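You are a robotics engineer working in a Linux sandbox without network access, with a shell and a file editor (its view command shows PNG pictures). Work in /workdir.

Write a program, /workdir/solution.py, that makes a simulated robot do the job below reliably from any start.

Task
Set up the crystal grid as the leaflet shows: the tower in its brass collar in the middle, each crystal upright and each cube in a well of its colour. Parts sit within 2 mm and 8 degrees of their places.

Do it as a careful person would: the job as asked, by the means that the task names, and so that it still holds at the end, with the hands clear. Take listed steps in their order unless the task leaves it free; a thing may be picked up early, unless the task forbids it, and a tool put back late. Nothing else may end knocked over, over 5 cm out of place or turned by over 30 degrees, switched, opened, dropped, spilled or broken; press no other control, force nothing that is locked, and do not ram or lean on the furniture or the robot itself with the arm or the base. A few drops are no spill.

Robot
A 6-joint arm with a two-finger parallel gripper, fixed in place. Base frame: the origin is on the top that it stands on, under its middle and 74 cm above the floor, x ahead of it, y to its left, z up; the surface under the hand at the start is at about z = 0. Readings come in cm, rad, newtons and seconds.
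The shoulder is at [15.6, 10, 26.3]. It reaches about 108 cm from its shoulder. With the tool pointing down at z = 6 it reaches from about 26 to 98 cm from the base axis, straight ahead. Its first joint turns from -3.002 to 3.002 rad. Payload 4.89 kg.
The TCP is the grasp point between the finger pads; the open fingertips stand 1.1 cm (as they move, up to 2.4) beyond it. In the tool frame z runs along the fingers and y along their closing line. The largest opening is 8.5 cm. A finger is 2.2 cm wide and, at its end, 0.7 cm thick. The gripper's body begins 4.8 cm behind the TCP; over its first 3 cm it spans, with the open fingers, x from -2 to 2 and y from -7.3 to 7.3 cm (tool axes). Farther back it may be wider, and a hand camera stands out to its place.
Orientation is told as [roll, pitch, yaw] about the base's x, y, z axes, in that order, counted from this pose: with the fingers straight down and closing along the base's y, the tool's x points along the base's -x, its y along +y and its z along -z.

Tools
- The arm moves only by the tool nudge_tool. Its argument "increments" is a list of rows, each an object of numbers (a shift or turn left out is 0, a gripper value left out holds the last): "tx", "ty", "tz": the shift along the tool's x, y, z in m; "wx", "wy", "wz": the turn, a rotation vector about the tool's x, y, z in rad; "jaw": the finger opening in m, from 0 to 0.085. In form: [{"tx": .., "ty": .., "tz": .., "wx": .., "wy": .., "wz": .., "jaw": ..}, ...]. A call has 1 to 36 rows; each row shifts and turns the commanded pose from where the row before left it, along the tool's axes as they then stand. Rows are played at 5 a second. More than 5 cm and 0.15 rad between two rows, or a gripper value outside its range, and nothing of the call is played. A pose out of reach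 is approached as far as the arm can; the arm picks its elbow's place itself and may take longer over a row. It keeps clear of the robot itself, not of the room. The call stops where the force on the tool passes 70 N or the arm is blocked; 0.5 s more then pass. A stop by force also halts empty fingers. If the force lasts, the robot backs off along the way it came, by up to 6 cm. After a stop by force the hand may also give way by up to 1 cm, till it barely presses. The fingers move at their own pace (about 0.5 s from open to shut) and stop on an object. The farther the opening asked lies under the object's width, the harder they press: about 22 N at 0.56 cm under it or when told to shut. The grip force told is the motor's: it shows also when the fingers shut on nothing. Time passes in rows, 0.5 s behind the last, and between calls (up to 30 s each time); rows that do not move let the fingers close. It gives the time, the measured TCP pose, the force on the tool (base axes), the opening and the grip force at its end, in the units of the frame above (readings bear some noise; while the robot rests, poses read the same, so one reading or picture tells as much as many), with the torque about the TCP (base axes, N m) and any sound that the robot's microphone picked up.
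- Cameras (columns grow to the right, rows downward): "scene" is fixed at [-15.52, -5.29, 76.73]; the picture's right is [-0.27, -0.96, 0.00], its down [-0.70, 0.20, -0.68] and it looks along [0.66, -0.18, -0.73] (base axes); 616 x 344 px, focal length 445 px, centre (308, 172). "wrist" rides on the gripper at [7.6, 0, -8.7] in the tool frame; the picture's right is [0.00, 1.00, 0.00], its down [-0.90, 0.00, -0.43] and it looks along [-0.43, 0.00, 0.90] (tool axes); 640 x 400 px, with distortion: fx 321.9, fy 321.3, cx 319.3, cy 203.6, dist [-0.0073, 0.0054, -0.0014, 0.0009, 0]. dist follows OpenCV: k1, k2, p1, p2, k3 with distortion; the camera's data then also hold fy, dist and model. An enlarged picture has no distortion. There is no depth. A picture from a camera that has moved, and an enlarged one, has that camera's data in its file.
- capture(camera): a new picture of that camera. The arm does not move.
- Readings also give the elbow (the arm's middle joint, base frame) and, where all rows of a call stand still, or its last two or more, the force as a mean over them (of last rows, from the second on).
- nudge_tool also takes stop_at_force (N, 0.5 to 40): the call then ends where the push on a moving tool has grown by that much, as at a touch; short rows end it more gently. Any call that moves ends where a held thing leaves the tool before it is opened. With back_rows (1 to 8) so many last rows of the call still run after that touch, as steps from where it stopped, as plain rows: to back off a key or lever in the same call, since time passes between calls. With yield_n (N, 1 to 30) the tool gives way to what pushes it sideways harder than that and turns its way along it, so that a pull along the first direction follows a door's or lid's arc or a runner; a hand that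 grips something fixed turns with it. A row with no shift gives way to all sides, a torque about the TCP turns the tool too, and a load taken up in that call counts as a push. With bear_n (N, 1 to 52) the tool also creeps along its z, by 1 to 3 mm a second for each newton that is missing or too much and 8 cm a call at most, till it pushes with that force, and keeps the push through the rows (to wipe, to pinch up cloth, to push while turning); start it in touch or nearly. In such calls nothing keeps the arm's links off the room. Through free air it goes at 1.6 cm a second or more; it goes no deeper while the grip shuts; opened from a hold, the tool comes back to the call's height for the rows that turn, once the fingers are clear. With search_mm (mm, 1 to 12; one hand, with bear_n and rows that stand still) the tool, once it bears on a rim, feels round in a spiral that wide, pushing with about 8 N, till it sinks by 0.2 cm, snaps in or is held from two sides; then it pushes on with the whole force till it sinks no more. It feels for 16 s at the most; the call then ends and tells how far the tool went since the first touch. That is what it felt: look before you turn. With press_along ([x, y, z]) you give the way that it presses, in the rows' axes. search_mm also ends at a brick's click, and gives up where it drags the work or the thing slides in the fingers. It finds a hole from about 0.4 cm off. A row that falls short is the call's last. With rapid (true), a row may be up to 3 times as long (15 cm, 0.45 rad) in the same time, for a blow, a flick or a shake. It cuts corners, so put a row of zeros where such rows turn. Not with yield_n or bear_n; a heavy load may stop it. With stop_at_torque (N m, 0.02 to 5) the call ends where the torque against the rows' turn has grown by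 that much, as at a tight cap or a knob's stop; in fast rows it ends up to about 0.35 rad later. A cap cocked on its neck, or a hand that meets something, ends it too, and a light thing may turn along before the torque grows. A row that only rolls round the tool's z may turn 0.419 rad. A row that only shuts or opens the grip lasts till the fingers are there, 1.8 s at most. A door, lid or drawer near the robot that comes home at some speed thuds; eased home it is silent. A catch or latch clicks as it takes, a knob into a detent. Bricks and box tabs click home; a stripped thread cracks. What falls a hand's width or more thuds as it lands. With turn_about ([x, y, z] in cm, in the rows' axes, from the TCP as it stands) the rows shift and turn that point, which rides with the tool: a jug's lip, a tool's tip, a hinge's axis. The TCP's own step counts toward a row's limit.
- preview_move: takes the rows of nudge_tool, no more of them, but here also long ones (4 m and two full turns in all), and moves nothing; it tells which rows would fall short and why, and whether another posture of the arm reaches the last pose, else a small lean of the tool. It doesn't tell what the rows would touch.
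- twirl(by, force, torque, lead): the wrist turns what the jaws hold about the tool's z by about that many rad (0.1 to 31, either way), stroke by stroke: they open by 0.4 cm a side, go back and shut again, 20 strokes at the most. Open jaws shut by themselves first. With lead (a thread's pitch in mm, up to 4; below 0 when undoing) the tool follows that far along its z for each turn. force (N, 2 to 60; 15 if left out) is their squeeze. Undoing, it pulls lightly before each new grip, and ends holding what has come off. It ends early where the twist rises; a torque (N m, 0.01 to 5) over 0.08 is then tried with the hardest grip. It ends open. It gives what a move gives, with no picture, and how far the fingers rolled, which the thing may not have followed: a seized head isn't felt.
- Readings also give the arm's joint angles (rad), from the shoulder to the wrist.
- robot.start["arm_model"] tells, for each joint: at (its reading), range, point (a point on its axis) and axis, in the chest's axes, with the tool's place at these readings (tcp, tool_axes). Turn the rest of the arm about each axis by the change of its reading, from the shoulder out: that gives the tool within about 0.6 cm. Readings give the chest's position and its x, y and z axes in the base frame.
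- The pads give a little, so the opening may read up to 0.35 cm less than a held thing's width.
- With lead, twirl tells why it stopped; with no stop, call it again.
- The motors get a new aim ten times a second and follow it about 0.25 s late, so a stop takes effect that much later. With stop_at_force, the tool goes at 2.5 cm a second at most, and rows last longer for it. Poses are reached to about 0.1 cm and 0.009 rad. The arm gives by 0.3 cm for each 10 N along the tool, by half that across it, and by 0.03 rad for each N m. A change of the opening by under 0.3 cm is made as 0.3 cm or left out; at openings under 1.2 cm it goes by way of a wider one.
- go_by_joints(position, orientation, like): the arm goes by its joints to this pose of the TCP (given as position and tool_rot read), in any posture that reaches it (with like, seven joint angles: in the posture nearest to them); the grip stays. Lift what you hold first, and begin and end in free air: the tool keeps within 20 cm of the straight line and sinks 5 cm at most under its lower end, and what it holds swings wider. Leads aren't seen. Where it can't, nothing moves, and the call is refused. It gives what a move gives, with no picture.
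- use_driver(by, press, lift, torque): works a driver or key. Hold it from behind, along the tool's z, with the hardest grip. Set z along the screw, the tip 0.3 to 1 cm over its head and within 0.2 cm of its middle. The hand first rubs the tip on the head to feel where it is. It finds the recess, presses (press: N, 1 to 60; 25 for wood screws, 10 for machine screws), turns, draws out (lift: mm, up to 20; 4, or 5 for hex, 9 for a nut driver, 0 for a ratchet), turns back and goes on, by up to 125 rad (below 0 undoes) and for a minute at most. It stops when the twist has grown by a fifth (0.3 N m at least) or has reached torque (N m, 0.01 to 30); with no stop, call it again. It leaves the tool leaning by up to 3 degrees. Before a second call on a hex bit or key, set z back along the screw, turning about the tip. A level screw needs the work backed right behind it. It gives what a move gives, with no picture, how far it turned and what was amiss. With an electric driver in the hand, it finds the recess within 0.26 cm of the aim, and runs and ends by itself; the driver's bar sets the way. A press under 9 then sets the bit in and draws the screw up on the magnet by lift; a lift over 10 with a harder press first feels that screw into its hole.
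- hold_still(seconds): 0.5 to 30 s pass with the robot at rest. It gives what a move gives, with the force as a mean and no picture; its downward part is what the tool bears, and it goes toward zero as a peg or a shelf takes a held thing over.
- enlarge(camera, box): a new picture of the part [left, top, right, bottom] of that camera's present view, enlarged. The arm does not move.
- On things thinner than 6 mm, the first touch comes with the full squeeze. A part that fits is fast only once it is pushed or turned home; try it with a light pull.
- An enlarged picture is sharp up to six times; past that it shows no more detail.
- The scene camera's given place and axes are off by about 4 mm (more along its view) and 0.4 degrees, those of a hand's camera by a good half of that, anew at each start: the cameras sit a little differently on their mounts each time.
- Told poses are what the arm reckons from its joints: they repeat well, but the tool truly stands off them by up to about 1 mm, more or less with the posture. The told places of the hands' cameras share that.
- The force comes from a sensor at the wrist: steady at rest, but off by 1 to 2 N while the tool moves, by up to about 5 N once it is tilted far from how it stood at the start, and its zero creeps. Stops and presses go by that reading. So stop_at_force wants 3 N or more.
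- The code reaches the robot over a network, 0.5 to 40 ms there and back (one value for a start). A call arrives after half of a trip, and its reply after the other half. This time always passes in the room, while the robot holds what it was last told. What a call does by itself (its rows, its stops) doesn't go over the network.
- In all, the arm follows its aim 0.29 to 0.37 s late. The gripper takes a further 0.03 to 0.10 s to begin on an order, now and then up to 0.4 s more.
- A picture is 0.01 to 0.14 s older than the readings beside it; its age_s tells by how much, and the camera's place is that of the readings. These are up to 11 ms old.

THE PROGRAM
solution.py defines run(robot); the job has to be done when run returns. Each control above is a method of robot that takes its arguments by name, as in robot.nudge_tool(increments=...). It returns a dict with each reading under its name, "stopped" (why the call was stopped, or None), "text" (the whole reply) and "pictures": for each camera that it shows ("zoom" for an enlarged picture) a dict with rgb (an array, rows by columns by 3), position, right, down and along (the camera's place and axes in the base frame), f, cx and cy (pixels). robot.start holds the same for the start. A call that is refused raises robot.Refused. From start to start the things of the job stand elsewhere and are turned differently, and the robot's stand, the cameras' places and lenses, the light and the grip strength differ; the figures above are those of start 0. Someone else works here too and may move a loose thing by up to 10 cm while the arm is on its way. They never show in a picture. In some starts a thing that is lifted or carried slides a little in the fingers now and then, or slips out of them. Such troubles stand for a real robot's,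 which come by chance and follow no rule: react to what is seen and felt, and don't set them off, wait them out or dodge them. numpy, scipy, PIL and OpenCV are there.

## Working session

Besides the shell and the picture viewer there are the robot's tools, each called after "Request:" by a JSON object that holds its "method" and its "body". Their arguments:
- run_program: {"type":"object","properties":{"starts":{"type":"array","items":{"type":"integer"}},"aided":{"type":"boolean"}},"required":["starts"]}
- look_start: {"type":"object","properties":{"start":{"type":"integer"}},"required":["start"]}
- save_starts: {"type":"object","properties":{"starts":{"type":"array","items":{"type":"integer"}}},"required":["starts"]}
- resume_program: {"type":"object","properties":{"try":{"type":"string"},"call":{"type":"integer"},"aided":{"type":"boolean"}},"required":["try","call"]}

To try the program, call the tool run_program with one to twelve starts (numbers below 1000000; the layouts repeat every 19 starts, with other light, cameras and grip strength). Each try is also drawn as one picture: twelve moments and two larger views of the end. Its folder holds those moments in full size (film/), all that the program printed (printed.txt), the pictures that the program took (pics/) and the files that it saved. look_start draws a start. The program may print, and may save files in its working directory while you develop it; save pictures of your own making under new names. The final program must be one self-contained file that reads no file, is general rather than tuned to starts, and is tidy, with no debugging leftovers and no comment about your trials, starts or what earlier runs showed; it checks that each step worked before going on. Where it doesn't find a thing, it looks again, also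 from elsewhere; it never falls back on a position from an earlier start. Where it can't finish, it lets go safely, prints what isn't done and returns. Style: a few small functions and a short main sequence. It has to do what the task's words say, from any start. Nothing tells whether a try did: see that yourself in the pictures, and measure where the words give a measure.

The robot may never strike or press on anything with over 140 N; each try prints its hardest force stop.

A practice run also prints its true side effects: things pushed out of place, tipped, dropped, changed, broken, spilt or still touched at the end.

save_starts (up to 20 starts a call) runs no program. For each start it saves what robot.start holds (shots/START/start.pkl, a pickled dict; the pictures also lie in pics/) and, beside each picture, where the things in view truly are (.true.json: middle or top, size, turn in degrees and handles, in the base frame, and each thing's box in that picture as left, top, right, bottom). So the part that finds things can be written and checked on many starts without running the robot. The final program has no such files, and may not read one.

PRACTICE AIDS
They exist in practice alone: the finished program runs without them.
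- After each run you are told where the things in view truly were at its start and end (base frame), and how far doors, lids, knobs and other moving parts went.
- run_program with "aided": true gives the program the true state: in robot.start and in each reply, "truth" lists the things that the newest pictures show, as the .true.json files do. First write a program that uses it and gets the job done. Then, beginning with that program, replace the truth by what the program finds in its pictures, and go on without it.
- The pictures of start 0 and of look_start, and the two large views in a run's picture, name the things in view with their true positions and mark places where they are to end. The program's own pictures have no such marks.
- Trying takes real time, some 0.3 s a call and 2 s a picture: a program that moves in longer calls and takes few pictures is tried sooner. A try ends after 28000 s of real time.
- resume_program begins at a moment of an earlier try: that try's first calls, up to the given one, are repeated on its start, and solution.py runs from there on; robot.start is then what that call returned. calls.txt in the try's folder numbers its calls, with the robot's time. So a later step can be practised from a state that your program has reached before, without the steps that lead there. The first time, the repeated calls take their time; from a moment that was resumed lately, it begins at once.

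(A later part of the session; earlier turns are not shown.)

```bash
cd /workdir && ls && wc -l src/* && cat build.sh && cat src/10_kit.py src/15_hand.py
```

```text
base_dev.py
build.sh
calib.pkl
collect1.py
core.py
dv.py
ed.py
meas1.py
mont.py
ov_stand.py
pics
poses.pkl
rp.py
runs
seat.pkl
shots
solution.py
src
start0
t_col.py
t_det.py
t_dims.py
t_fit.py
t_flip.py
t_hand.py
t_ins.py
t_mount.py
t_plan.py
t_plate.py
t_prof.py
t_ring.py
t_room.py
t_seat.py
tab.py
v1.py
v2.py
v3.py
view
  145 src/10_kit.py
   73 src/15_hand.py
  130 src/20_view.py
   82 src/30_plate.py
  249 src/40_parts.py
  161 src/50_world.py
   69 src/60_arm.py
  190 src/70_plan.py
  424 src/80_job.py
   70 src/90_dev.py
 1593 total
cat src/[1-8]*.py > core.py; cat core.py src/90_dev.py > solution.py
"""Sets up the crystal grid: collar and tower, then the crystals, then the cubes.

Lengths are in cm. A pose is a pair (position, rotation matrix).
"""
import functools
import itertools

import cv2
import numpy as np
from scipy.optimize import least_squares
from scipy.spatial import cKDTree
from scipy.spatial.transform import Rotation

X, Y, Z = np.eye(3)
DEG = np.pi / 180


def turn(vector):
    return Rotation.from_rotvec(vector).as_matrix()


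def angle_between(a, b):
    return Rotation.from_matrix(a.T @ b).magnitude()


def nearest_turn(rotation, ways, wanted):
    """Of a rotation followed by each of these ways, the one that is nearest to the wanted one."""
    return max((rotation @ way for way in ways), key=lambda found: np.sum(found * wanted))


def unit(v):
    return v / (np.linalg.norm(v, axis=-1, keepdims=True) + 1e-9)


def heading(angle):
    return np.array([np.cos(angle), np.sin(angle), 0.0])


def compose(a, b):
    return a[0] + a[1] @ b[0], a[1] @ b[1]


def inverse(pose):
    return -pose[1].T @ pose[0], pose[1].T


def to_world(pose, points):
    return pose[0] + points @ pose[1].T


def to_local(pose, points):
    return (points - pose[0]) @ pose[1]


# ---------------------------------------------------------------- the kit

def polygon(sides, apothem, z):
    """Corners of a regular polygon that has a flat facing +x."""
    angles = (np.arange(sides) - 0.5) * 2 * np.pi / sides
    return np.array([heading(a) * apothem / np.cos(np.pi / sides) + z * Z for a in angles])


def prism_edges(sides, profile, rounded=False, inward=False):
    """Edges (start, end, face normal, face normal, is sharp) of a profile [(apothem, z), ...] swept round z."""
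    rings = [polygon(sides, *level) for level in profile]
    sign = -1 if inward else 1
    slopes = [(0, -1), *[(sign * (b[1] - a[1]), sign * (a[0] - b[0])) for a, b in zip(profile, profile[1:])], (0, 1)]
    normal = [[unit(heading(k * 2 * np.pi / sides) * out + Z * up) for k in range(sides)] for out, up in slopes]
    edges = []
    for i, k in itertools.product(range(len(rings)), range(sides)):
        edges.append((rings[i][k], rings[i][(k + 1) % sides], normal[i][k], normal[i + 1][k], True))
        if i:
            edges.append((rings[i - 1][k], rings[i][k], normal[i][k], normal[i][k - 1], not rounded))
    return edges


class Outline:
    """Points spread along a thing's edges, to be matched with a picture."""

    def __init__(self, edges, spacing):
        rows = []
        for a, b, left, right, sharp in edges:
            length = np.linalg.norm(b - a)
            count = round(length / spacing + 0.2)
            rows += [(a + (b - a) * (i + 0.5) / count, unit(b - a), left, right, sharp, length / count)
                     for i in range(count)]
        self.points, self.along, self.left, self.right, self.sharp, self.length = map(np.array, zip(*rows))


class Shape:
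    """A turned or faceted solid. Its frame lies in the middle of its height, z up, with a flat facing +x."""

    def __init__(self, sides, profile, hole=None):
        self.height = profile[-1][1]
        self.width = 2 * max(apothem for apothem, _ in profile)
        self.profile = [(apothem, z - self.height / 2) for apothem, z in profile]
        self.sides, self.round = (6 if hole else sides), bool(hole)
        edges = prism_edges(sides, self.profile, rounded=self.round)
        if hole:
            edges += prism_edges(6, [(apothem, z - self.height / 2) for apothem, z in hole], inward=True)
        self.outline = Outline(edges, spacing=self.width / 8)
        self.corners = np.vstack([polygon(sides, *level) for level in self.profile])
        self.radius = np.linalg.norm(self.corners, axis=1).max()
        self.half = np.array([self.width, self.width, self.height]) / 2
        apothems, heights = np.transpose(self.profile)
        levels = np.linspace(heights[0], heights[-1], round(self.height / 0.55) + 1)
        rims = [polygon(min(sides, 12), np.interp(z, heights, apothems), z) for z in levels]
        self.spins = [turn(Z * k * 2 * np.pi / self.sides) for k in range(self.sides)]
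        self.skin = np.vstack(rims + [(rim + np.roll(rim, 1, 0)) / 2 for rim in rims] + [levels[[0, -1], None] * Z])


COLLAR = Shape(32, [(2.41, 0), (2.49, 0.08), (2.49, 1.55), (2.44, 1.6)], hole=[(1.64, 0), (1.64, 1.48), (1.76, 1.6)])
TOWER = Shape(6, [(1.45, 0), (1.6, 0.16), (1.6, 6.26), (0.11, 8.4)])
CRYSTAL = Shape(6, [(0.9, 0), (1.0, 0.1), (1.0, 3.6), (0.07, 4.9)])
CUBE = Shape(4, [(1.0, 0), (1.1, 0.1), (1.1, 2.08), (0.98, 2.2)])
CUBE_TURNS = list(Rotation.create_group('O').as_matrix())
CUBE_COLOURS = ('red', 'orange', 'yellow', 'green', 'teal', 'blue')
SHAPES = {'brass': COLLAR, 'white': TOWER, 'purple': CRYSTAL, 'pink': CRYSTAL, **dict.fromkeys(CUBE_COLOURS, CUBE)}

# The plate's frame lies in the middle of its top, with +y toward the leaflet. ROOM is the free space over the table.
ROOM = np.array([-60.0, -120.0]), np.array([62.0, 34.5])
PLATE_TOP, PLATE_RADIUS, BOARD_TOP, BOARD_HALF = 2.7, 12.4, 0.9, np.array([36.0, 13.0])


class Well:
    def __init__(self, colour, radius, bearing, depth, ring=None):
        self.colour, self.depth, self.ring = colour, depth, ring
        self.pose = heading(bearing) * radius, turn(Z * bearing)


WELLS = [Well('brass', 0, 0, 0.6, (32, 2.68, 3.153)), Well('white', 0, 0, 0.6)]
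WELLS += [Well(('purple', 'pink')[k % 2], 6.0, k * 60 * DEG, 0.9, (6, 1.175, 1.64)) for k in range(6)]
WELLS += [Well(colour, 9.9, (30 + k * 60) * DEG, 0.7, (4, 1.277, 1.743)) for k, colour in enumerate(CUBE_COLOURS)]
STOCK = {colour: sum(well.colour == colour for well in WELLS) for colour in SHAPES}
RINGED = [well for well in WELLS if well.ring]


def ring(well, share):
    """Corners of a line in a well's coloured ring: share 0 is its inner border, 1 its outer."""
    sides, inner, outer = well.ring
    return to_world(well.pose, polygon(sides, inner + share * (outer - inner), 0))


RINGS = Outline([(a, b, Z, Z, True) for well in RINGED for share in (0, 1)
                 for a, b in zip(ring(well, share), np.roll(ring(well, share), 1, axis=0))], spacing=0.5)


# ---------------------------------------------------------------- the robot's build

DOWN = np.diag([-1.0, 1.0, -1.0])
SHOULDER = np.array([6.0, 0.0, 26.3])
CAMERA, CAMERA_AXIS = np.array([7.6, 0.0, -8.7]), unit(np.array([-0.43, 0.0, 0.9]))


def box(x, y, z, frame=(np.zeros(3), np.eye(3))):
    """A box (pose, half sizes) from its extents in a frame."""
    low, high = np.sort([x, y, z], axis=1).T
    return (to_world(frame, (low + high) / 2), frame[1]), (high - low) / 2


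def gap_to_boxes(boxes, points):
    """How far each point stays from the nearest box; below zero inside one."""
    gap = np.full(points.shape[:-1], np.inf)
    for pose, half in boxes:
        outside = np.abs(to_local(pose, points)) - half
        gap = np.minimum(gap, np.linalg.norm(np.maximum(outside, 0), axis=-1) + np.minimum(outside.max(-1), 0))
    return gap


STAND = [box((-11, 15), (-22, 13), (6.5, 10)), box((-9, 0), (-19.5, -10.5), (10, 120)), box((-3, 15), (-9, 9), (10, 34))]


def fingertip(opening):
    """How far the fingertips stand beyond the TCP."""
    return -3.3 + np.sqrt(5.7 ** 2 - (opening / 2 - 0.6) ** 2)


def hand_boxes(opening, tool=(np.zeros(3), np.eye(3))):
    """The fingers, then the gripper's body and the camera."""
    inner, tip = opening / 2, fingertip(opening)
    finger = [(1.1, 0.7, tip - 3.75, tip), (0.9, 1.35, tip - 3.75, tip - 0.65), (1.4, 1.6, tip - 5, tip - 3.5),
              (1.8, 3.2, tip - 6.2, tip - 4.1), (1.8, 4.3, -7, -4.8)]
    boxes = [box((-x, x), (side * inner, side * (inner + y)), z, tool) for x, y, *z in finger for side in (1, -1)]
    return boxes + [box((-2, 2), (-6, 6), (-9.2, -4.8), tool), box((-3.8, 3.8), (-3.8, 3.8), (-18, -8.3), tool),
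                    box((-5.4, -3), (-2, 2), (-12, -7.6), tool), box((3.7, 9.7), (-1.3, 1.3), (-12, -8), tool)]


@functools.lru_cache(64)
def hand_points(opening):
    """Points on the corners and edges of the hand, in the tool frame."""
    spots = np.array([s for s in itertools.product((-1, 0, 1), repeat=3) if np.count_nonzero(s) > 1])
    return np.vstack([pose[0] + spots * half for pose, half in hand_boxes(opening)])


def are_tips(points):
    return points[:, 2] > points[:, 2].max() - 2


class Posture:
    """The arm, elbow up, for a tool pose."""

    def __init__(self, tool):
        wrist = tool[0] - 24.2 * tool[1][:, 2]
        x, y, _ = wrist - SHOULDER
        self.pan = np.arctan2(y, x) - np.arcsin(min(13.4 / np.hypot(x, y), 1))
        ahead, side = heading(self.pan), heading(self.pan + np.pi / 2)
        link = unit(np.cross(tool[1][:, 2], side))
        self.roll = np.arctan2(link @ tool[1][:, 1], -link @ tool[1][:, 0])
        joint = wrist - 10 * link
        out, up = (joint - SHOULDER) @ ahead, joint[2] - SHOULDER[2]
        self.span = np.hypot(out, up)
        lift = np.arctan2(up, out) + np.arccos(np.clip((self.span ** 2 + 42.5 ** 2 - 39.2 ** 2) / (85 * self.span), -1, 1))
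        elbow = SHOULDER + 42.5 * (np.cos(lift) * ahead + np.sin(lift) * Z)
        forearm_end = joint - 13.4 * side
        self.joints = np.array([wrist, joint, forearm_end, (2 * forearm_end + elbow) / 3])

    def possible(self, spare=0.0):
        return 16 + spare < self.span < 81 - spare and -1.87 < self.pan < 1.6 and abs(self.roll) < 2.9 - 0.05 * spare
```

```bash
cd /workdir && cat src/20_view.py src/30_plate.py
```

```text
# ---------------------------------------------------------------- pictures

class View:
    """A picture and its camera. mount is the camera's own error: a shift and a turn in its axes."""

    def __init__(self, picture, mount=np.zeros(6)):
        self.rgb = np.asarray(picture['rgb'], np.float32)
        self.f, self.centre = picture['f'], np.array([picture['cx'], picture['cy']])
        self.size = np.array(self.rgb.shape[1::-1])
        axes = Rotation.from_matrix(np.column_stack([picture[k] for k in ('right', 'down', 'along')])).as_matrix()
        self.told = np.array(picture['position'], float), axes
        self.blurred = {}
        self.set_mount(mount)

    def set_mount(self, mount):
        self.eye, self.axes = compose(self.told, (mount[:3], turn(mount[3:])))

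    def project(self, points):
        local = (points - self.eye) @ self.axes
        return self.centre + self.f * local[..., :2] / np.maximum(local[..., 2:], 1e-3)

    def shows(self, points, margin=3):
        pixels = self.project(points)
        return np.all((pixels > margin) & (pixels < self.size - margin), axis=-1)

    def at_height(self, pixels, z):
        """Where the rays through these pixels come down to height z."""
        flat = (pixels - self.centre) / self.f
        rays = flat @ self.axes[:, :2].T + self.axes[:, 2]
        return self.eye + rays * (z - self.eye[2]) / np.minimum(rays[..., 2:], -1e-3)

    def scale(self, point):
        """Pixels to the cm at this point."""
        return self.f / max((point - self.eye) @ self.axes[:, 2], 1.0)

    def colours(self, points, blur=0.7):
        """The picture's colours at these points, smoothed by about blur pixels."""
        level = max(round(2 * np.log2(blur)), -1)
        if level not in self.blurred:
            self.blurred[level] = cv2.GaussianBlur(self.rgb, (0, 0), 2 ** (level / 2))
        pixels = self.project(points).astype(np.float32).reshape(-1, 2)
        sheet = np.resize(pixels, (len(pixels) // 1000 + 1, 1000, 2))
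        found = cv2.remap(self.blurred[level], sheet, None, cv2.INTER_LINEAR, borderMode=cv2.BORDER_REPLICATE)
        return found.reshape(-1, 3)[:len(pixels)].reshape(points.shape)


def tint(rgb):
    """A colour without its brightness: its redness and blueness over its green, on a log scale."""
    logs = np.log(np.asarray(rgb, np.float32) + 6)
    return logs[..., ::2] - logs[..., 1:2]


def behind(boxes, eye, points):
    """Which points a box (pose, half sizes) hides from the eye."""
    hidden = np.zeros(points.shape[:-1], bool)
    for pose, half in boxes:
        start = to_local(pose, eye)
        way = to_local(pose, points) - start + 1e-9
        first, second = (-half - start) / way, (half - start) / way
        enter, leave = np.minimum(first, second).max(-1), np.maximum(first, second).min(-1)
        hidden |= (enter < leave) & (enter > 0) & (enter < 1)
    return hidden


def contrast(change, brightness):
    """The size of a change of colour against the brightness there; a change of hue counts extra."""
    change = change / (brightness + 15)
    grey = change.mean(-1, keepdims=True)
    return np.sqrt(grey[..., 0] ** 2 + 2 * np.sum((change - grey) ** 2, -1))


class Drawing:
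    """An outline as a view would show it, in each of several poses."""

    def __init__(self, outline, view, places, turns, boxes=()):
        back = turns.transpose(0, 2, 1)
        self.view, self.points = view, places[:, None] + outline.points @ back
        sight = unit(view.eye - self.points)
        facing = [np.sum((normals @ back) * sight, -1) > 0.02 for normals in (outline.left, outline.right)]
        across = np.cross(outline.along @ back, sight)
        self.rim = facing[0] != facing[1]
        self.seen = (self.rim | facing[0] & outline.sharp) & view.shows(self.points)
        self.seen &= ~behind(boxes, view.eye, self.points)
        self.length = outline.length * np.linalg.norm(across, axis=-1) * self.seen
        self.across = unit(across)

    def match(self, reach):
        """Looks across the outline for the nearest clear edge within reach (cm); sets offset and strength."""
        self.offset, self.strength = np.zeros((2,) + self.seen.shape)
        if not self.seen.any():
            return self
        step, steps = reach / 4, np.arange(-5, 6)
        line = self.points[self.seen][:, None] + self.across[self.seen][:, None] * (steps * step)[:, None]
        colours = self.view.colours(line, 0.6 * step * self.view.scale(self.points[0, 0]))
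        slope = contrast(colours[:, 2:] - colours[:, :-2], colours.mean((1, 2), keepdims=True))
        low, top, high = slope[:, :-2], slope[:, 1:-1], slope[:, 2:]
        peak = (top >= low) & (top > high)
        merit = peak * top / (top + 0.1) * np.exp(-(steps[2:-2] / 4) ** 2)
        best = np.arange(len(line)), merit.argmax(1)
        low, top, high = low[best], top[best], high[best]
        fraction = np.clip((high - low) / (2 * np.maximum(2 * top - low - high, 1e-6)), -0.5, 0.5)
        self.offset[self.seen] = (best[1] - 3 + fraction) * step
        self.strength[self.seen] = peak[best] * top ** 2 / (top ** 2 + 0.04 ** 2)
        return self

    def support(self, tolerance):
        """From 0 to 1 for each point: how clearly the picture has an edge just there."""
        return self.strength * np.exp(-0.5 * (self.offset / tolerance) ** 2)


def fit_outline(outline, view, places, turns, reaches, slack=(5, 5, 5, 2, 2, 2), axes=np.eye(3), boxes=()):
    """Slides poses till the outline lies on the pictures' edges.

    slack is how far each may be off to begin with, in shift and turn along the given axes."""
    frame = np.kron(np.eye(2), axes)
    prior = frame @ np.diag(1 / np.square(slack)) @ frame.T
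    first_places, first_turns = places, turns
    for reach in reaches:
        moved = np.hstack([places - first_places,
                           Rotation.from_matrix(turns @ first_turns.transpose(0, 2, 1)).as_rotvec()])
        drawing = Drawing(outline, view, places, turns, boxes).match(reach)
        weight = drawing.support(0.6 * reach) * drawing.length * (0.5 + 0.5 * drawing.rim) / (0.5 * reach) ** 2
        effect = np.concatenate([drawing.across, np.cross(drawing.points - places[:, None], drawing.across)], -1)
        weighted = (effect * weight[..., None]).transpose(0, 2, 1)
        normal = weighted @ effect + prior + np.eye(6) * 0.02 / reach ** 2
        step = np.linalg.solve(normal, weighted @ drawing.offset[..., None] - (moved @ prior)[..., None])[..., 0]
        places, turns = places + step[:, :3], turn(step[:, 3:]) @ turns
    return places, turns


# ---------------------------------------------------------------- the plate

TINTS = {'brass': (0.27, -0.75), 'white': (0.12, -0.16), 'purple': (0.65, 0.8), 'pink': (0.54, 0.08),
         'red': (1.25, -0.23), 'orange': (0.7, -1.18), 'yellow': (0.21, -1.38), 'green': (-0.68, -0.67),
         'teal': (-0.82, -0.1), 'blue': (-0.28, 0.65)}


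def search_plate(view, middle, span, cell=0.4):
    """The level pose near middle where the picture best shows the coloured rings, and how well (0 to 1)."""
    steps = np.arange(-span, span, cell)
    grid = np.stack(np.broadcast_arrays(middle[0] + steps, middle[1] + steps[:, None], PLATE_TOP), -1)
    tints = tint(view.colours(grid))
    shown = view.shows(grid)
    likeness = {}
    for colour in {well.colour for well in RINGED[1:]}:
        ideal = np.array(TINTS[colour], np.float32)
        cast = tints - np.float32([0.1, -0.1])
        alike = (unit(cast) @ unit(ideal - np.float32([0.1, -0.1])) > 0.9) & (np.linalg.norm(cast, axis=-1) > 0.25)
        alike = (alike & shown).astype(np.float32)
        near, far = (cv2.blur(alike, (round(size / cell) | 1,) * 2) for size in (4, 9))
        likeness[colour] = np.clip(near - far, 0, 0.15) / 0.15
    pad, best = round(PLATE_RADIUS / cell), (-1, None)
    likeness = {colour: np.pad(image, pad) for colour, image in likeness.items()}
    for yaw in np.arange(0, 360, 4) * DEG:
        total = 0
        for well in RINGED[1:]:
            i, j = pad + np.round((turn(Z * yaw) @ well.pose[0])[1::-1] / cell).astype(int)
            total = total + likeness[well.colour][i:i + len(steps), j:j + len(steps)]
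        total = cv2.GaussianBlur(total, (0, 0), 1.5)
        spot = np.unravel_index(total.argmax(), total.shape)
        if total[spot] > best[0]:
            best = total[spot], (grid[spot], turn(Z * yaw))
    return best[1], best[0] / len(RINGED[1:])


def fit_plate(view, pose, boxes=(), reaches=(0.3, 0.2, 0.15, 0.1), slack=(1, 1, 0.3, 0.004, 0.004, 0.1)):
    """The plate's pose by the borders of its rings, and the share of them that the picture bears out."""
    places, turns = fit_outline(RINGS, view, pose[0][None], pose[1][None], reaches, slack, boxes=boxes)
    match = Drawing(RINGS, view, places, turns, boxes).match(0.15)
    return (places[0], turns[0]), np.sum(match.support(0.05) * match.length) / (match.length.sum() + 5)


def lock_on_plate(view, rough, boxes=()):
    """Like fit_plate, from a pose that may be off by a cm or so."""
    starts = [(rough[0] + (dx, dy, 0), turn(Z * yaw) @ rough[1]) for dx, dy, yaw in
              itertools.product((0, -0.6, 0.6), (0, -0.6, 0.6), (0, -0.06, 0.06))]
    places, turns = fit_outline(RINGS, view, *map(np.array, zip(*starts)), (0.5, 0.4, 0.3, 0.2),
                                (1, 1, 0.1, 0.004, 0.004, 0.1), boxes=boxes)
    match = Drawing(RINGS, view, places, turns, boxes).match(0.2)
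    best = np.sum(match.support(0.08) * match.length, 1).argmax()
    return fit_plate(view, (places[best], turns[best]), boxes)


def calibrate(views, poses):
    """The hand camera's mounting error and the plate's pose, from the plate as fitted in several views."""
    matches = [Drawing(RINGS, view, pose[0][None], pose[1][None]).match(0.12) for view, pose in zip(views, poses)]
    found = []
    for view, match in zip(views, matches):
        good = match.support(0.05)[0] > 0.5
        targets = match.points[0] + match.across[0] * match.offset[0][:, None]
        found.append((RINGS.points[good], to_local((view.eye, view.axes), targets[good]), match.across[0][good] @ view.axes))

    def plate(x):
        return np.array([x[0], x[1], PLATE_TOP]), turn(Z * x[2]) @ turn(Z * yaw_of(poses[0][1]))

    def misfit(x):
        errors = [0.05 * x[3:6] / 0.25, 0.05 * x[6:] / 0.004]
        for view, (points, targets, across) in zip(views, found):
            view.set_mount(x[3:])
            local = to_local((view.eye, view.axes), to_world(plate(x), points))
            errors.append(np.sum((local - targets * local[:, 2:] / targets[:, 2:]) * across, 1))
        return np.concatenate(errors)

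    x = least_squares(misfit, np.r_[poses[0][0][:2], np.zeros(7)], loss='soft_l1', f_scale=0.05).x
    misfit(x)
    return x[3:], plate(x)


def yaw_of(rotation):
    return np.arctan2(rotation[1, 0], rotation[0, 0])
```

```bash
cd /workdir && cat src/40_parts.py src/50_world.py
```

```text
# ---------------------------------------------------------------- the parts

class Ground:
    """The table, the board on it and the plate on that."""

    def __init__(self, plate):
        self.board = self.plate = plate
        foot = compose(plate, (np.array([0, 14.1, -PLATE_TOP]), turn(X * -0.505)))
        self.fixtures = STAND + [box((-21.3, 21.3), (0, 16), (0, 30.6), foot)]

    def height(self, points, margin=0.0):
        """The height of the ground under these points, with board and plate grown by margin."""
        on_board = np.all(np.abs(to_local(self.board, points)[..., :2]) < BOARD_HALF + margin, -1)
        on_plate = np.linalg.norm((points - self.plate[0])[..., :2], axis=-1) < PLATE_RADIUS + margin
        return np.maximum(on_board * BOARD_TOP, on_plate * PLATE_TOP)

    def gap_to_walls(self, points):
        local = to_local(self.board, points)[..., :2]
        return min(np.min(local - ROOM[0]), np.min(ROOM[1] - local))

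    def settle(self, shape, eye, places, turns):
        """Slides a part along the line of sight till it rests on the ground."""
        for _ in range(3):
            points = places[:, None] + shape.outline.points @ turns.transpose(0, 2, 1)
            gap = np.min(points[..., 2] - self.height(points, -0.25), 1)
            places = places + (places - eye) * (gap / np.maximum(eye[2] - places[:, 2], 1))[:, None]
        return places


def flats(shape):
    """The outward normals of the faces that a part can rest on."""
    sides = [] if shape.round else [heading(k * 2 * np.pi / shape.sides) for k in range(shape.sides)]
    return np.array([-Z] + [Z] * (shape.height < 3) + sides)


def levelled(shape, turns):
    """Each turn made level on its lowest face, and by how much it leant."""
    normals = flats(shape) @ turns.transpose(0, 2, 1)
    lowest = normals[np.arange(len(turns)), normals[..., 2].argmin(1)]
    lean = np.arccos(np.clip(-lowest[:, 2], -1, 1))
    return turn(unit(np.cross(lowest, -Z)) * lean[:, None]) @ turns, lean


def likely_turns(shape):
    """Ways in which a part may lie about, close enough together for a fit to find the rest."""
    def spun(ways, step, whole=360):
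        return [turn(Z * yaw) @ way for yaw in np.arange(0, whole, step) * DEG for way in ways]

    upright = spun([np.eye(3)], 6, 360 / shape.sides)
    if shape is CUBE:
        return upright + spun([turn(X * 0.3), turn(X * 0.55), turn(X * 0.75), turn((X + Y) * 0.3), turn((X + Y) * 0.55)], 12)
    if shape is COLLAR:
        return upright + spun([turn(X * lean) @ way for lean in (0.27, 1.57) for way in upright[::3]], 30)
    lying = turn(Y * np.pi / 2)
    return upright + spun([lying], 6) + spun([turn(Y * 1.3), turn(Y * 1.8), lying @ turn(Z * np.pi / 6)], 12)


def edge_maps(view, shrink):
    """The shrunk picture's edges, sorted by the direction across them into eight maps."""
    small = cv2.GaussianBlur(cv2.resize(view.rgb, None, fx=shrink, fy=shrink, interpolation=cv2.INTER_AREA), (0, 0), 0.6)
    dy, dx = np.gradient(small, axis=(0, 1))
    brightness = small.mean(-1, keepdims=True)
    slopes = np.array([contrast(dx * np.cos(a) + dy * np.sin(a), brightness) for a in np.arange(8) * np.pi / 8], np.float32)
    clear = np.maximum(slopes - 2 * np.roll(slopes, 4, axis=0), 0)
    clear = [np.maximum(image - 0.7 * cv2.blur(image, (9, 9)), 0) for image in clear]
    return np.array([cv2.GaussianBlur(cv2.dilate(image / (image + 0.025), np.ones((2, 2))), (0, 0), 0.6) for image in clear])


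def edge_weights(drawing):
    """What a point adds to the evidence for a pose when it lies on an edge, and what it costs anyway."""
    return drawing.length * np.where(drawing.rim, 1, 0.7), drawing.length * np.where(drawing.rim, 0.45, 0.18)


def search_part(shape, view, places, turns, span, boxes=()):
    """Shifts each pose across the picture, by up to span, to where it best matches the edges. Best first."""
    shrink = 12 / view.scale(places[0])
    reach = round(12 * span)
    maps = np.pad(edge_maps(view, shrink), ((0, 0), (reach, reach + 1), (reach, reach + 1)))
    windows = np.lib.stride_tricks.sliding_window_view(maps, (2 * reach + 1,) * 2, axis=(1, 2))
    drawing = Drawing(shape.outline, view, places, turns, boxes)
    pixels = view.project(drawing.points)
    normal = view.project(drawing.points + 0.1 * drawing.across) - pixels
    bins = np.round(np.arctan2(normal[..., 1], normal[..., 0]) * 8 / np.pi).astype(int) % 8
    cells = np.round((pixels + 0.5) * shrink).astype(int)
    gain, cost = edge_weights(drawing)
    scores, shifted = [], []
    for i, seen in enumerate(drawing.seen):
        total = np.tensordot(gain[i, seen].astype(np.float32), windows[bins[i, seen], cells[i, seen, 1], cells[i, seen, 0]], 1)
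        spot = np.unravel_index(total.argmax(), total.shape)
        scores.append(total[spot] - 0.6 * cost[i].sum())
        shifted.append(view.at_height(view.project(places[i]) + (np.array(spot[::-1]) - reach) / shrink, places[i, 2]))
    order = np.argsort(scores)[::-1]
    return np.array(shifted)[order], turns[order]


def rate(shape, view, places, turns, boxes=()):
    """For each pose: the evidence for it (cm of edge), and the share of its rim that the picture bears out."""
    drawing = Drawing(shape.outline, view, places, turns, boxes).match(0.12)
    support, rim = drawing.support(0.04), drawing.length * drawing.rim
    gain, cost = edge_weights(drawing)
    return np.sum(gain * support - cost, 1), np.sum(rim * support, 1) / (rim.sum(1) + 0.5)


FINE = (0.25, 0.2, 0.15, 0.12, 0.1, 0.08)


def fit_loose_part(shape, view, pixel, ground, boxes=()):
    """The pose of a part that rests on the ground near this pixel, with its evidence and its borne-out share."""
    turns = np.array(likely_turns(shape))
    places = ground.settle(shape, view.eye, np.tile(view.at_height(pixel, 2.0), (len(turns), 1)), turns)
    places, turns = search_part(shape, view, places, turns, 0.6 + 0.4 * shape.radius, boxes)
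    level = levelled(shape, turns)[1] < 0.01
    keep = np.r_[np.flatnonzero(level)[:5], np.flatnonzero(~level)[:6]]
    places, turns = ground.settle(shape, view.eye, places[keep], turns[keep]), turns[keep]
    free = fit_outline(shape.outline, view, places, turns, (0.3,) + FINE, (1, 1, 0.5, 0.3, 0.3, 0.3), boxes=boxes)
    places, turns = np.concatenate([places, free[0]]), levelled(shape, np.concatenate([turns, free[1]]))[0]
    if shape is CUBE:
        ways = np.array([np.eye(3), turn(X * np.pi / 2), turn(Y * np.pi / 2)])
        best = np.argsort(-rate(shape, view, *free, boxes)[0])[:3]
        free = np.repeat(free[0][best], 3, 0), (free[1][best][:, None] @ ways).reshape(-1, 3, 3)
        best = np.r_[:2, best + len(keep)]
        places, turns = np.repeat(places[best], 3, 0), (turns[best][:, None] @ ways).reshape(-1, 3, 3)
    fits = []
    for (places, turns), tilt, doubt in ((places, turns), 0.005, 0), (free, 0.3, 2.5):
        places = ground.settle(shape, view.eye, places, turns)
        sunk = 0.8 if ground.height(places[0]) == PLATE_TOP else 0.1
        places, turns = fit_outline(shape.outline, view, places, turns, FINE, (1, 1, sunk, tilt, tilt, 0.3), boxes=boxes)
        evidence, share = rate(shape, view, places, turns, boxes)
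        fits += zip(evidence - doubt, share, zip(places, turns))
    evidence, share, pose = max(fits, key=lambda fit: fit[0])
    return pose, evidence, share


def best_fit(shape, view, starts, slack, axes=np.eye(3), boxes=()):
    """Fits a part from each of a few likely poses, the likeliest first; gives the best as fit_loose_part does."""
    places, turns = fit_outline(shape.outline, view, *map(np.array, zip(*starts)), FINE, slack, axes, boxes)
    evidence, share = rate(shape, view, places, turns, boxes)
    best = np.argmax(evidence - 0.3 * (np.arange(len(starts)) > 0))
    return (places[best], turns[best]), evidence[best], share[best]


def gap_to_segment(points, a, b):
    share = np.clip((points - a) @ (b - a) / ((b - a) @ (b - a)), 0, 1)
    return np.linalg.norm(points - a - share[..., None] * (b - a), axis=-1)


NEUTRAL, BOARD_TINT, TABLE_TINT = np.array([(0.02, -0.03), (0.27, -0.38), (0.42, -0.56)])
COLOURS = list(TINTS)


def shades(colour):
    """The tints that a glossy part of this colour takes as it mirrors more or less of the lamp and the wood."""
    def light(of):
        rgb = np.exp([of[0], 0, of[1]]) ** 2.2
        return rgb / rgb.max()

    amounts = np.r_[0, np.geomspace(0.004, 4, 30)]
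    own = [light(np.array(TINTS[colour]) * depth) for depth in (0.9, 1, 1.1, 1.25)]
    mirrored = [light(NEUTRAL), light(BOARD_TINT), light(TABLE_TINT), light((NEUTRAL + BOARD_TINT) / 2)]
    logs = np.log([a + amount * b for a in own for b in mirrored for amount in amounts]) / 2.2
    return cKDTree(logs[:, ::2] - logs[:, 1:2])


SHADES = {colour: shades(colour) for colour in COLOURS}


def name_tints(tints):
    """For each tint the number of its colour."""
    gaps = [SHADES[colour].query(tints)[0] + 0.02 * np.linalg.norm(tints - TINTS[colour], axis=-1) for colour in COLOURS]
    return np.where(gap_to_segment(tints, NEUTRAL, TABLE_TINT) < 0.1, COLOURS.index('white'), np.argmin(gaps, axis=0))


def colour_of(shape, view, pose, cast):
    """Which of its shape's colours a fitted part has; None if that is not plain."""
    if shape is COLLAR:
        return 'brass'
    corners = shape.corners * 0.93
    spots = np.vstack([(corners[:, None] * k + corners * (1 - k)).reshape(-1, 3) for k in (0.7, 0.9)])
    rgb = view.colours(to_world(pose, spots), 1.0)
    tints = tint(rgb[rgb.max(1) < 235]) - cast
    if len(tints) < 20:
        return None
    if shape is TOWER:
        return 'white' if np.median(gap_to_segment(tints, NEUTRAL, 0.8 * BOARD_TINT)) < 0.08 else None
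    vivid = gap_to_segment(tints, NEUTRAL, TABLE_TINT)
    telling = tints[vivid > max(0.5 * np.percentile(vivid, 90), 0.08)]
    if len(telling) < 8:
        return None
    gaps = sorted((np.mean(SHADES[colour].query(telling)[0]), colour) for colour in COLOURS if SHAPES[colour] is shape)
    best, second = gaps[0][0], gaps[1][0] if len(gaps) > 1 else 1
    return gaps[0][1] if best < 0.12 and second > 1.5 * best + 0.02 else None


def silhouette(view, points, grow=0.0):
    """A mask of the picture within the hull of these points, grown by so many cm."""
    mask = np.zeros(view.rgb.shape[:2], np.uint8)
    hull = cv2.convexHull(np.clip(view.project(points), -5000, 5000).round().astype(np.int32))
    cv2.fillConvexPoly(mask, hull, 1)
    if grow:
        cv2.polylines(mask, [hull], True, 1, min(round(2 * grow * view.scale(points[0])) + 1, 50))
    return mask > 0


def foreground(view, ground, boxes, cast):
    """Masks of where the work area is in plain sight, and of what there is neither wood nor print."""
    coarse = np.stack(np.meshgrid(np.arange(2, view.size[0], 4), np.arange(2, view.size[1] + 2, 4)), -1)
    spots = view.at_height(coarse, 0.1)
    local = to_local(ground.board, spots)
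    plain = (np.abs(local[..., 0]) < 60) & (np.abs(local[..., 1] + 7) < 39) & ~behind(boxes, view.eye, spots)
    plain &= np.linalg.norm(spots - view.eye, axis=-1) < 65

    def enlarged(mask):
        return cv2.resize(mask.astype(np.uint8), None, fx=4, fy=4, interpolation=cv2.INTER_NEAREST)[:view.size[1]] > 0

    plain = enlarged(cv2.erode(plain.astype(np.uint8), np.ones((3, 3))))
    rgb = cv2.GaussianBlur(view.rgb, (0, 0), 1.0)
    tints, bright = tint(rgb) - cast, rgb.max(-1)
    filled = np.where(plain, bright, np.median(bright[plain]) if plain.any() else 0)
    usual = cv2.medianBlur(filled.astype(np.uint8), 101).astype(np.float32)
    odd = (gap_to_segment(tints, 0.9 * BOARD_TINT, TABLE_TINT) > 0.13) & (bright > 25)
    vivid = gap_to_segment(tints, NEUTRAL, TABLE_TINT)
    odd &= (vivid > 0.16) | (bright > 0.75 * usual)
    odd |= bright > np.minimum(1.9 * usual, 248)
    disc = np.vstack([polygon(32, PLATE_RADIUS, z) for z in (0, BOARD_TOP - PLATE_TOP)])
    on_plate = silhouette(view, to_world(ground.plate, disc), 0.2)
    if (on_plate & plain).any():
        odd &= ~on_plate | (vivid > 0.26) & (bright > 35) | (bright > 2 * np.median(bright[on_plate & plain]) + 20)
        for well in RINGED:
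            outer, inner = (to_world(ground.plate, ring(well, share)) for share in (1.6, -0.6))
            odd &= ~silhouette(view, outer) | silhouette(view, inner)
    return plain, odd & plain, tints


def blobs(view, mask, tints):
    """(colour, pixel) of each patch of one colour in the mask that is big enough for a part, largest first."""
    mask = cv2.morphologyEx(mask.astype(np.uint8), cv2.MORPH_OPEN, np.ones((4, 4))) > 0
    names = np.full(mask.shape, -1)
    names[mask] = name_tints(tints[mask])
    found = []
    for number, colour in enumerate(COLOURS):
        patches = cv2.morphologyEx((names == number).astype(np.uint8), cv2.MORPH_CLOSE, np.ones((5, 5)))
        _, _, stats, middles = cv2.connectedComponentsWithStats(patches)
        for stat, middle in zip(stats[1:], middles[1:]):
            area = stat[4] / view.scale(view.at_height(middle, 2.0)) ** 2
            if 0.8 < area < 70:
                found.append((area, colour, middle))
    return [(colour, middle) for _, colour, middle in sorted(found, key=lambda blob: -blob[0])]


# ---------------------------------------------------------------- what stands where

class Part:
    def __init__(self, colour, pose):
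        self.colour, self.shape, self.pose = colour, SHAPES[colour], pose
        self.well = None
        self.tries = 0

    def box(self):
        return self.pose, self.shape.half

    def corners(self):
        return to_world(self.pose, self.shape.corners)


class World:
    def __init__(self, plate):
        self.ground = Ground(plate)
        self.parts, self.lost = [], []
        self.bumps = []

    def loose(self, colours=COLOURS):
        return [part for part in self.parts if part.well is None and part.colour in colours]

    def seated_in(self, well):
        return next((part for part in self.parts if part.well is well), None)

    def missing(self):
        """The colours of which a part is not accounted for."""
        have = [part.colour for part in self.parts]
        return {colour for colour in COLOURS if have.count(colour) < STOCK[colour]}

    def lose(self, parts):
        """Forgets where these parts are."""
        self.parts = [part for part in self.parts if part not in parts]
        self.lost = self.lost + list(parts)

    def add(self, new, just_seen=()):
        """Takes in a part that was seen; it replaces one in the same place, or one of its colour too many."""
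        def distance(part):
            return np.linalg.norm(part.pose[0] - new.pose[0])

        self.lose([part for part in self.parts if distance(part) < 1.5])
        alike = [part for part in self.parts if part.colour == new.colour]
        if len(alike) >= STOCK[new.colour]:
            self.lose([min(alike, key=lambda part: (part in just_seen, part.well is not None, distance(part)))])
        earlier = min((part for part in self.lost if part.colour == new.colour), key=distance, default=None)
        new.pose = new.pose[0], self.attitude(new, earlier)
        if earlier:
            new.tries = earlier.tries
            self.lost.remove(earlier)
        self.parts.append(new)

    def attitude(self, part, earlier):
        """Of the turns in which a part looks as it does, the likeliest.

        A cube's two ends look alike: its top is where it was before, else up, else away from the board it fell off."""
        place, rotation = part.pose
        if part.shape is CUBE:
            local = to_local(self.ground.board, place)[:2]
            outward = self.ground.board[1][:, :2] @ (np.sign(local) * np.exp(np.abs(local) - BOARD_HALF))
            top = earlier.pose[1][:, 2] if earlier else Z
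            if rotation[:, 2] @ (top if abs(rotation[:, 2] @ top) > 0.7 else 2 * Z + unit(outward)) < 0:
                rotation = rotation @ turn(X * np.pi)
        return nearest_turn(rotation, part.shape.spins, earlier.pose[1]) if earlier else rotation

    def seat(self, well):
        """The pose of a part that sits in this well."""
        place, rotation = compose(self.ground.plate, well.pose)
        collar = self.seated_in(WELLS[0])
        if well.colour == 'white' and collar:
            place, rotation = np.r_[collar.pose[0][:2], place[2]], turn(Z * yaw_of(collar.pose[1]))
        return place + Z * (SHAPES[well.colour].height / 2 - well.depth), rotation

    def clearance(self, tools, opening, but=None, load=None):
        """The least room round the hand and wrist, and round a load (shape, pose in the hand), in these tool poses.

        Empty fingertips may come close to the ground."""
        places, turns = map(np.array, zip(*tools))
        own, boxes = hand_points(opening), hand_boxes(opening)
        if load:
            own, boxes = np.vstack([own, to_world(load[1], load[0].corners)]), boxes + [(load[1], load[0].half)]
        points = places[:, None] + own @ turns.transpose(0, 2, 1)
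        above = points[..., 2] - self.ground.height(points, 0.2) - 0.12
        if not load:
            above[(above > 0) & are_tips(own)] += 1.2
        joints = np.array([Posture(tool).joints for tool in tools])
        gaps = [above.min(), gap_to_boxes(self.ground.fixtures, points).min() - 0.5, self.ground.gap_to_walls(points),
                gap_to_boxes(self.ground.fixtures[:1] + self.ground.fixtures[3:], joints).min() - 7,
                joints[..., 2].min() - 9, self.ground.gap_to_walls(joints) - 7.5]
        others = [to_world(part.pose, part.shape.skin) for part in self.parts if part is not but]
        if others:
            local = ((np.vstack(others) - places[:, None]) @ turns).reshape(-1, 3)
            near = local[np.all(np.abs(local - (2, 0, -4)) < (10, 9.5, 15), axis=1)]
            gaps.append(gap_to_boxes(boxes, near).min(initial=2))
        return min(gaps)

    def is_free(self, well, but):
        """Whether no loose part lies in or over a well."""
        seat, shape = self.seat(well), SHAPES[well.colour]
        return all(gap_to_boxes([(seat, shape.half)], to_world(part.pose, part.shape.skin)).min() > 0.15
                   for part in self.loose() if part is not but)

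    def on_plate(self, part):
        return self.ground.height(part.pose[0], 0.5) == PLATE_TOP


def yaw_and_lean(rotation):
    """A tool's turn as a yaw and, before it, a lean (rotation vector) from pointing down."""
    quaternion = Rotation.from_matrix(rotation @ DOWN).as_quat()
    yaw = 2 * np.arctan2(quaternion[2], quaternion[3])
    return yaw, Rotation.from_matrix(turn(Z * -yaw) @ rotation @ DOWN).as_rotvec()


def way_over(start, goal, outermost, level, curved):
    """Tool poses up from start, across with the outermost points at level or higher, and down to goal."""
    (yaw, lean), (goal_yaw, goal_lean) = yaw_and_lean(start[1]), yaw_and_lean(goal[1])
    first, last = Posture(start), Posture(goal)
    wanted = (last.pan - last.roll) - (first.pan - first.roll)
    spin = wanted + (goal_yaw - yaw - wanted + np.pi) % (2 * np.pi) - np.pi
    shift = goal[0] - start[0]
    count = int(max(np.linalg.norm(shift) / 4.5, np.hypot(spin, np.linalg.norm(goal_lean - lean)) / 0.14)) + 1
    ends = [complex(*(pose[0] - SHOULDER)[:2]) for pose in (start, goal)]
    across = []
    for share in np.linspace(0, 1, count + 1):
        rotation = turn(Z * (yaw + share * spin)) @ turn(lean + share * (goal_lean - lean)) @ DOWN
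        place = start[0] + share * shift
        if curved:
            spot = ends[0] * (ends[1] / ends[0]) ** share
            place[:2] = SHOULDER[:2] + (spot.real, spot.imag)
        place[2] = max(place[2], level - (outermost @ rotation[2]).min())
        across.append((place, rotation))
    return straight(start, across[0])[:-1] + across + straight(across[-1], goal)


def straight(start, goal, step=4.5):
    """Tool poses from start (not itself) to goal, no more than a row apart."""
    twist = Rotation.from_matrix(start[1].T @ goal[1]).as_rotvec()
    count = int(np.ceil(max(np.linalg.norm(goal[0] - start[0]) / step, np.linalg.norm(twist) / 0.145) - 1e-6))
    return [(start[0] + (goal[0] - start[0]) * k / count, start[1] @ turn(twist * k / count)) for k in range(1, count + 1)]


def routes(world, start, goal, opening, load=None):
    """Clear ways from one tool pose to another, the lowest first."""
    outermost = hand_points(opening)
    if load:
        outermost = np.vstack([outermost, to_world(load[1], load[0].corners)])
    lowest = 8.5 if world.seated_in(WELLS[1]) else 11.5
    for level, curved in itertools.product((lowest, 14, 21, 30), (False, True)):
        way = way_over(start, goal, outermost, level, curved)
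        flying = [pose for pose in way if min(np.linalg.norm((pose[0] - end[0])[:2]) + 9 * angle_between(pose[1], end[1])
                                              for end in (start, goal)) > 0.01]
        if not all(Posture(pose).possible() for pose in way[1:]):
            continue
        ends = min(world.clearance([pose], opening, load=load) for pose in (start, goal))
        if flying and world.clearance(flying, opening, load=load) < np.clip(ends, 0.5, 1.2):
            continue
        if world.clearance(way, opening) > min(0.2, world.clearance([start], opening) - 0.1):
            yield way
```

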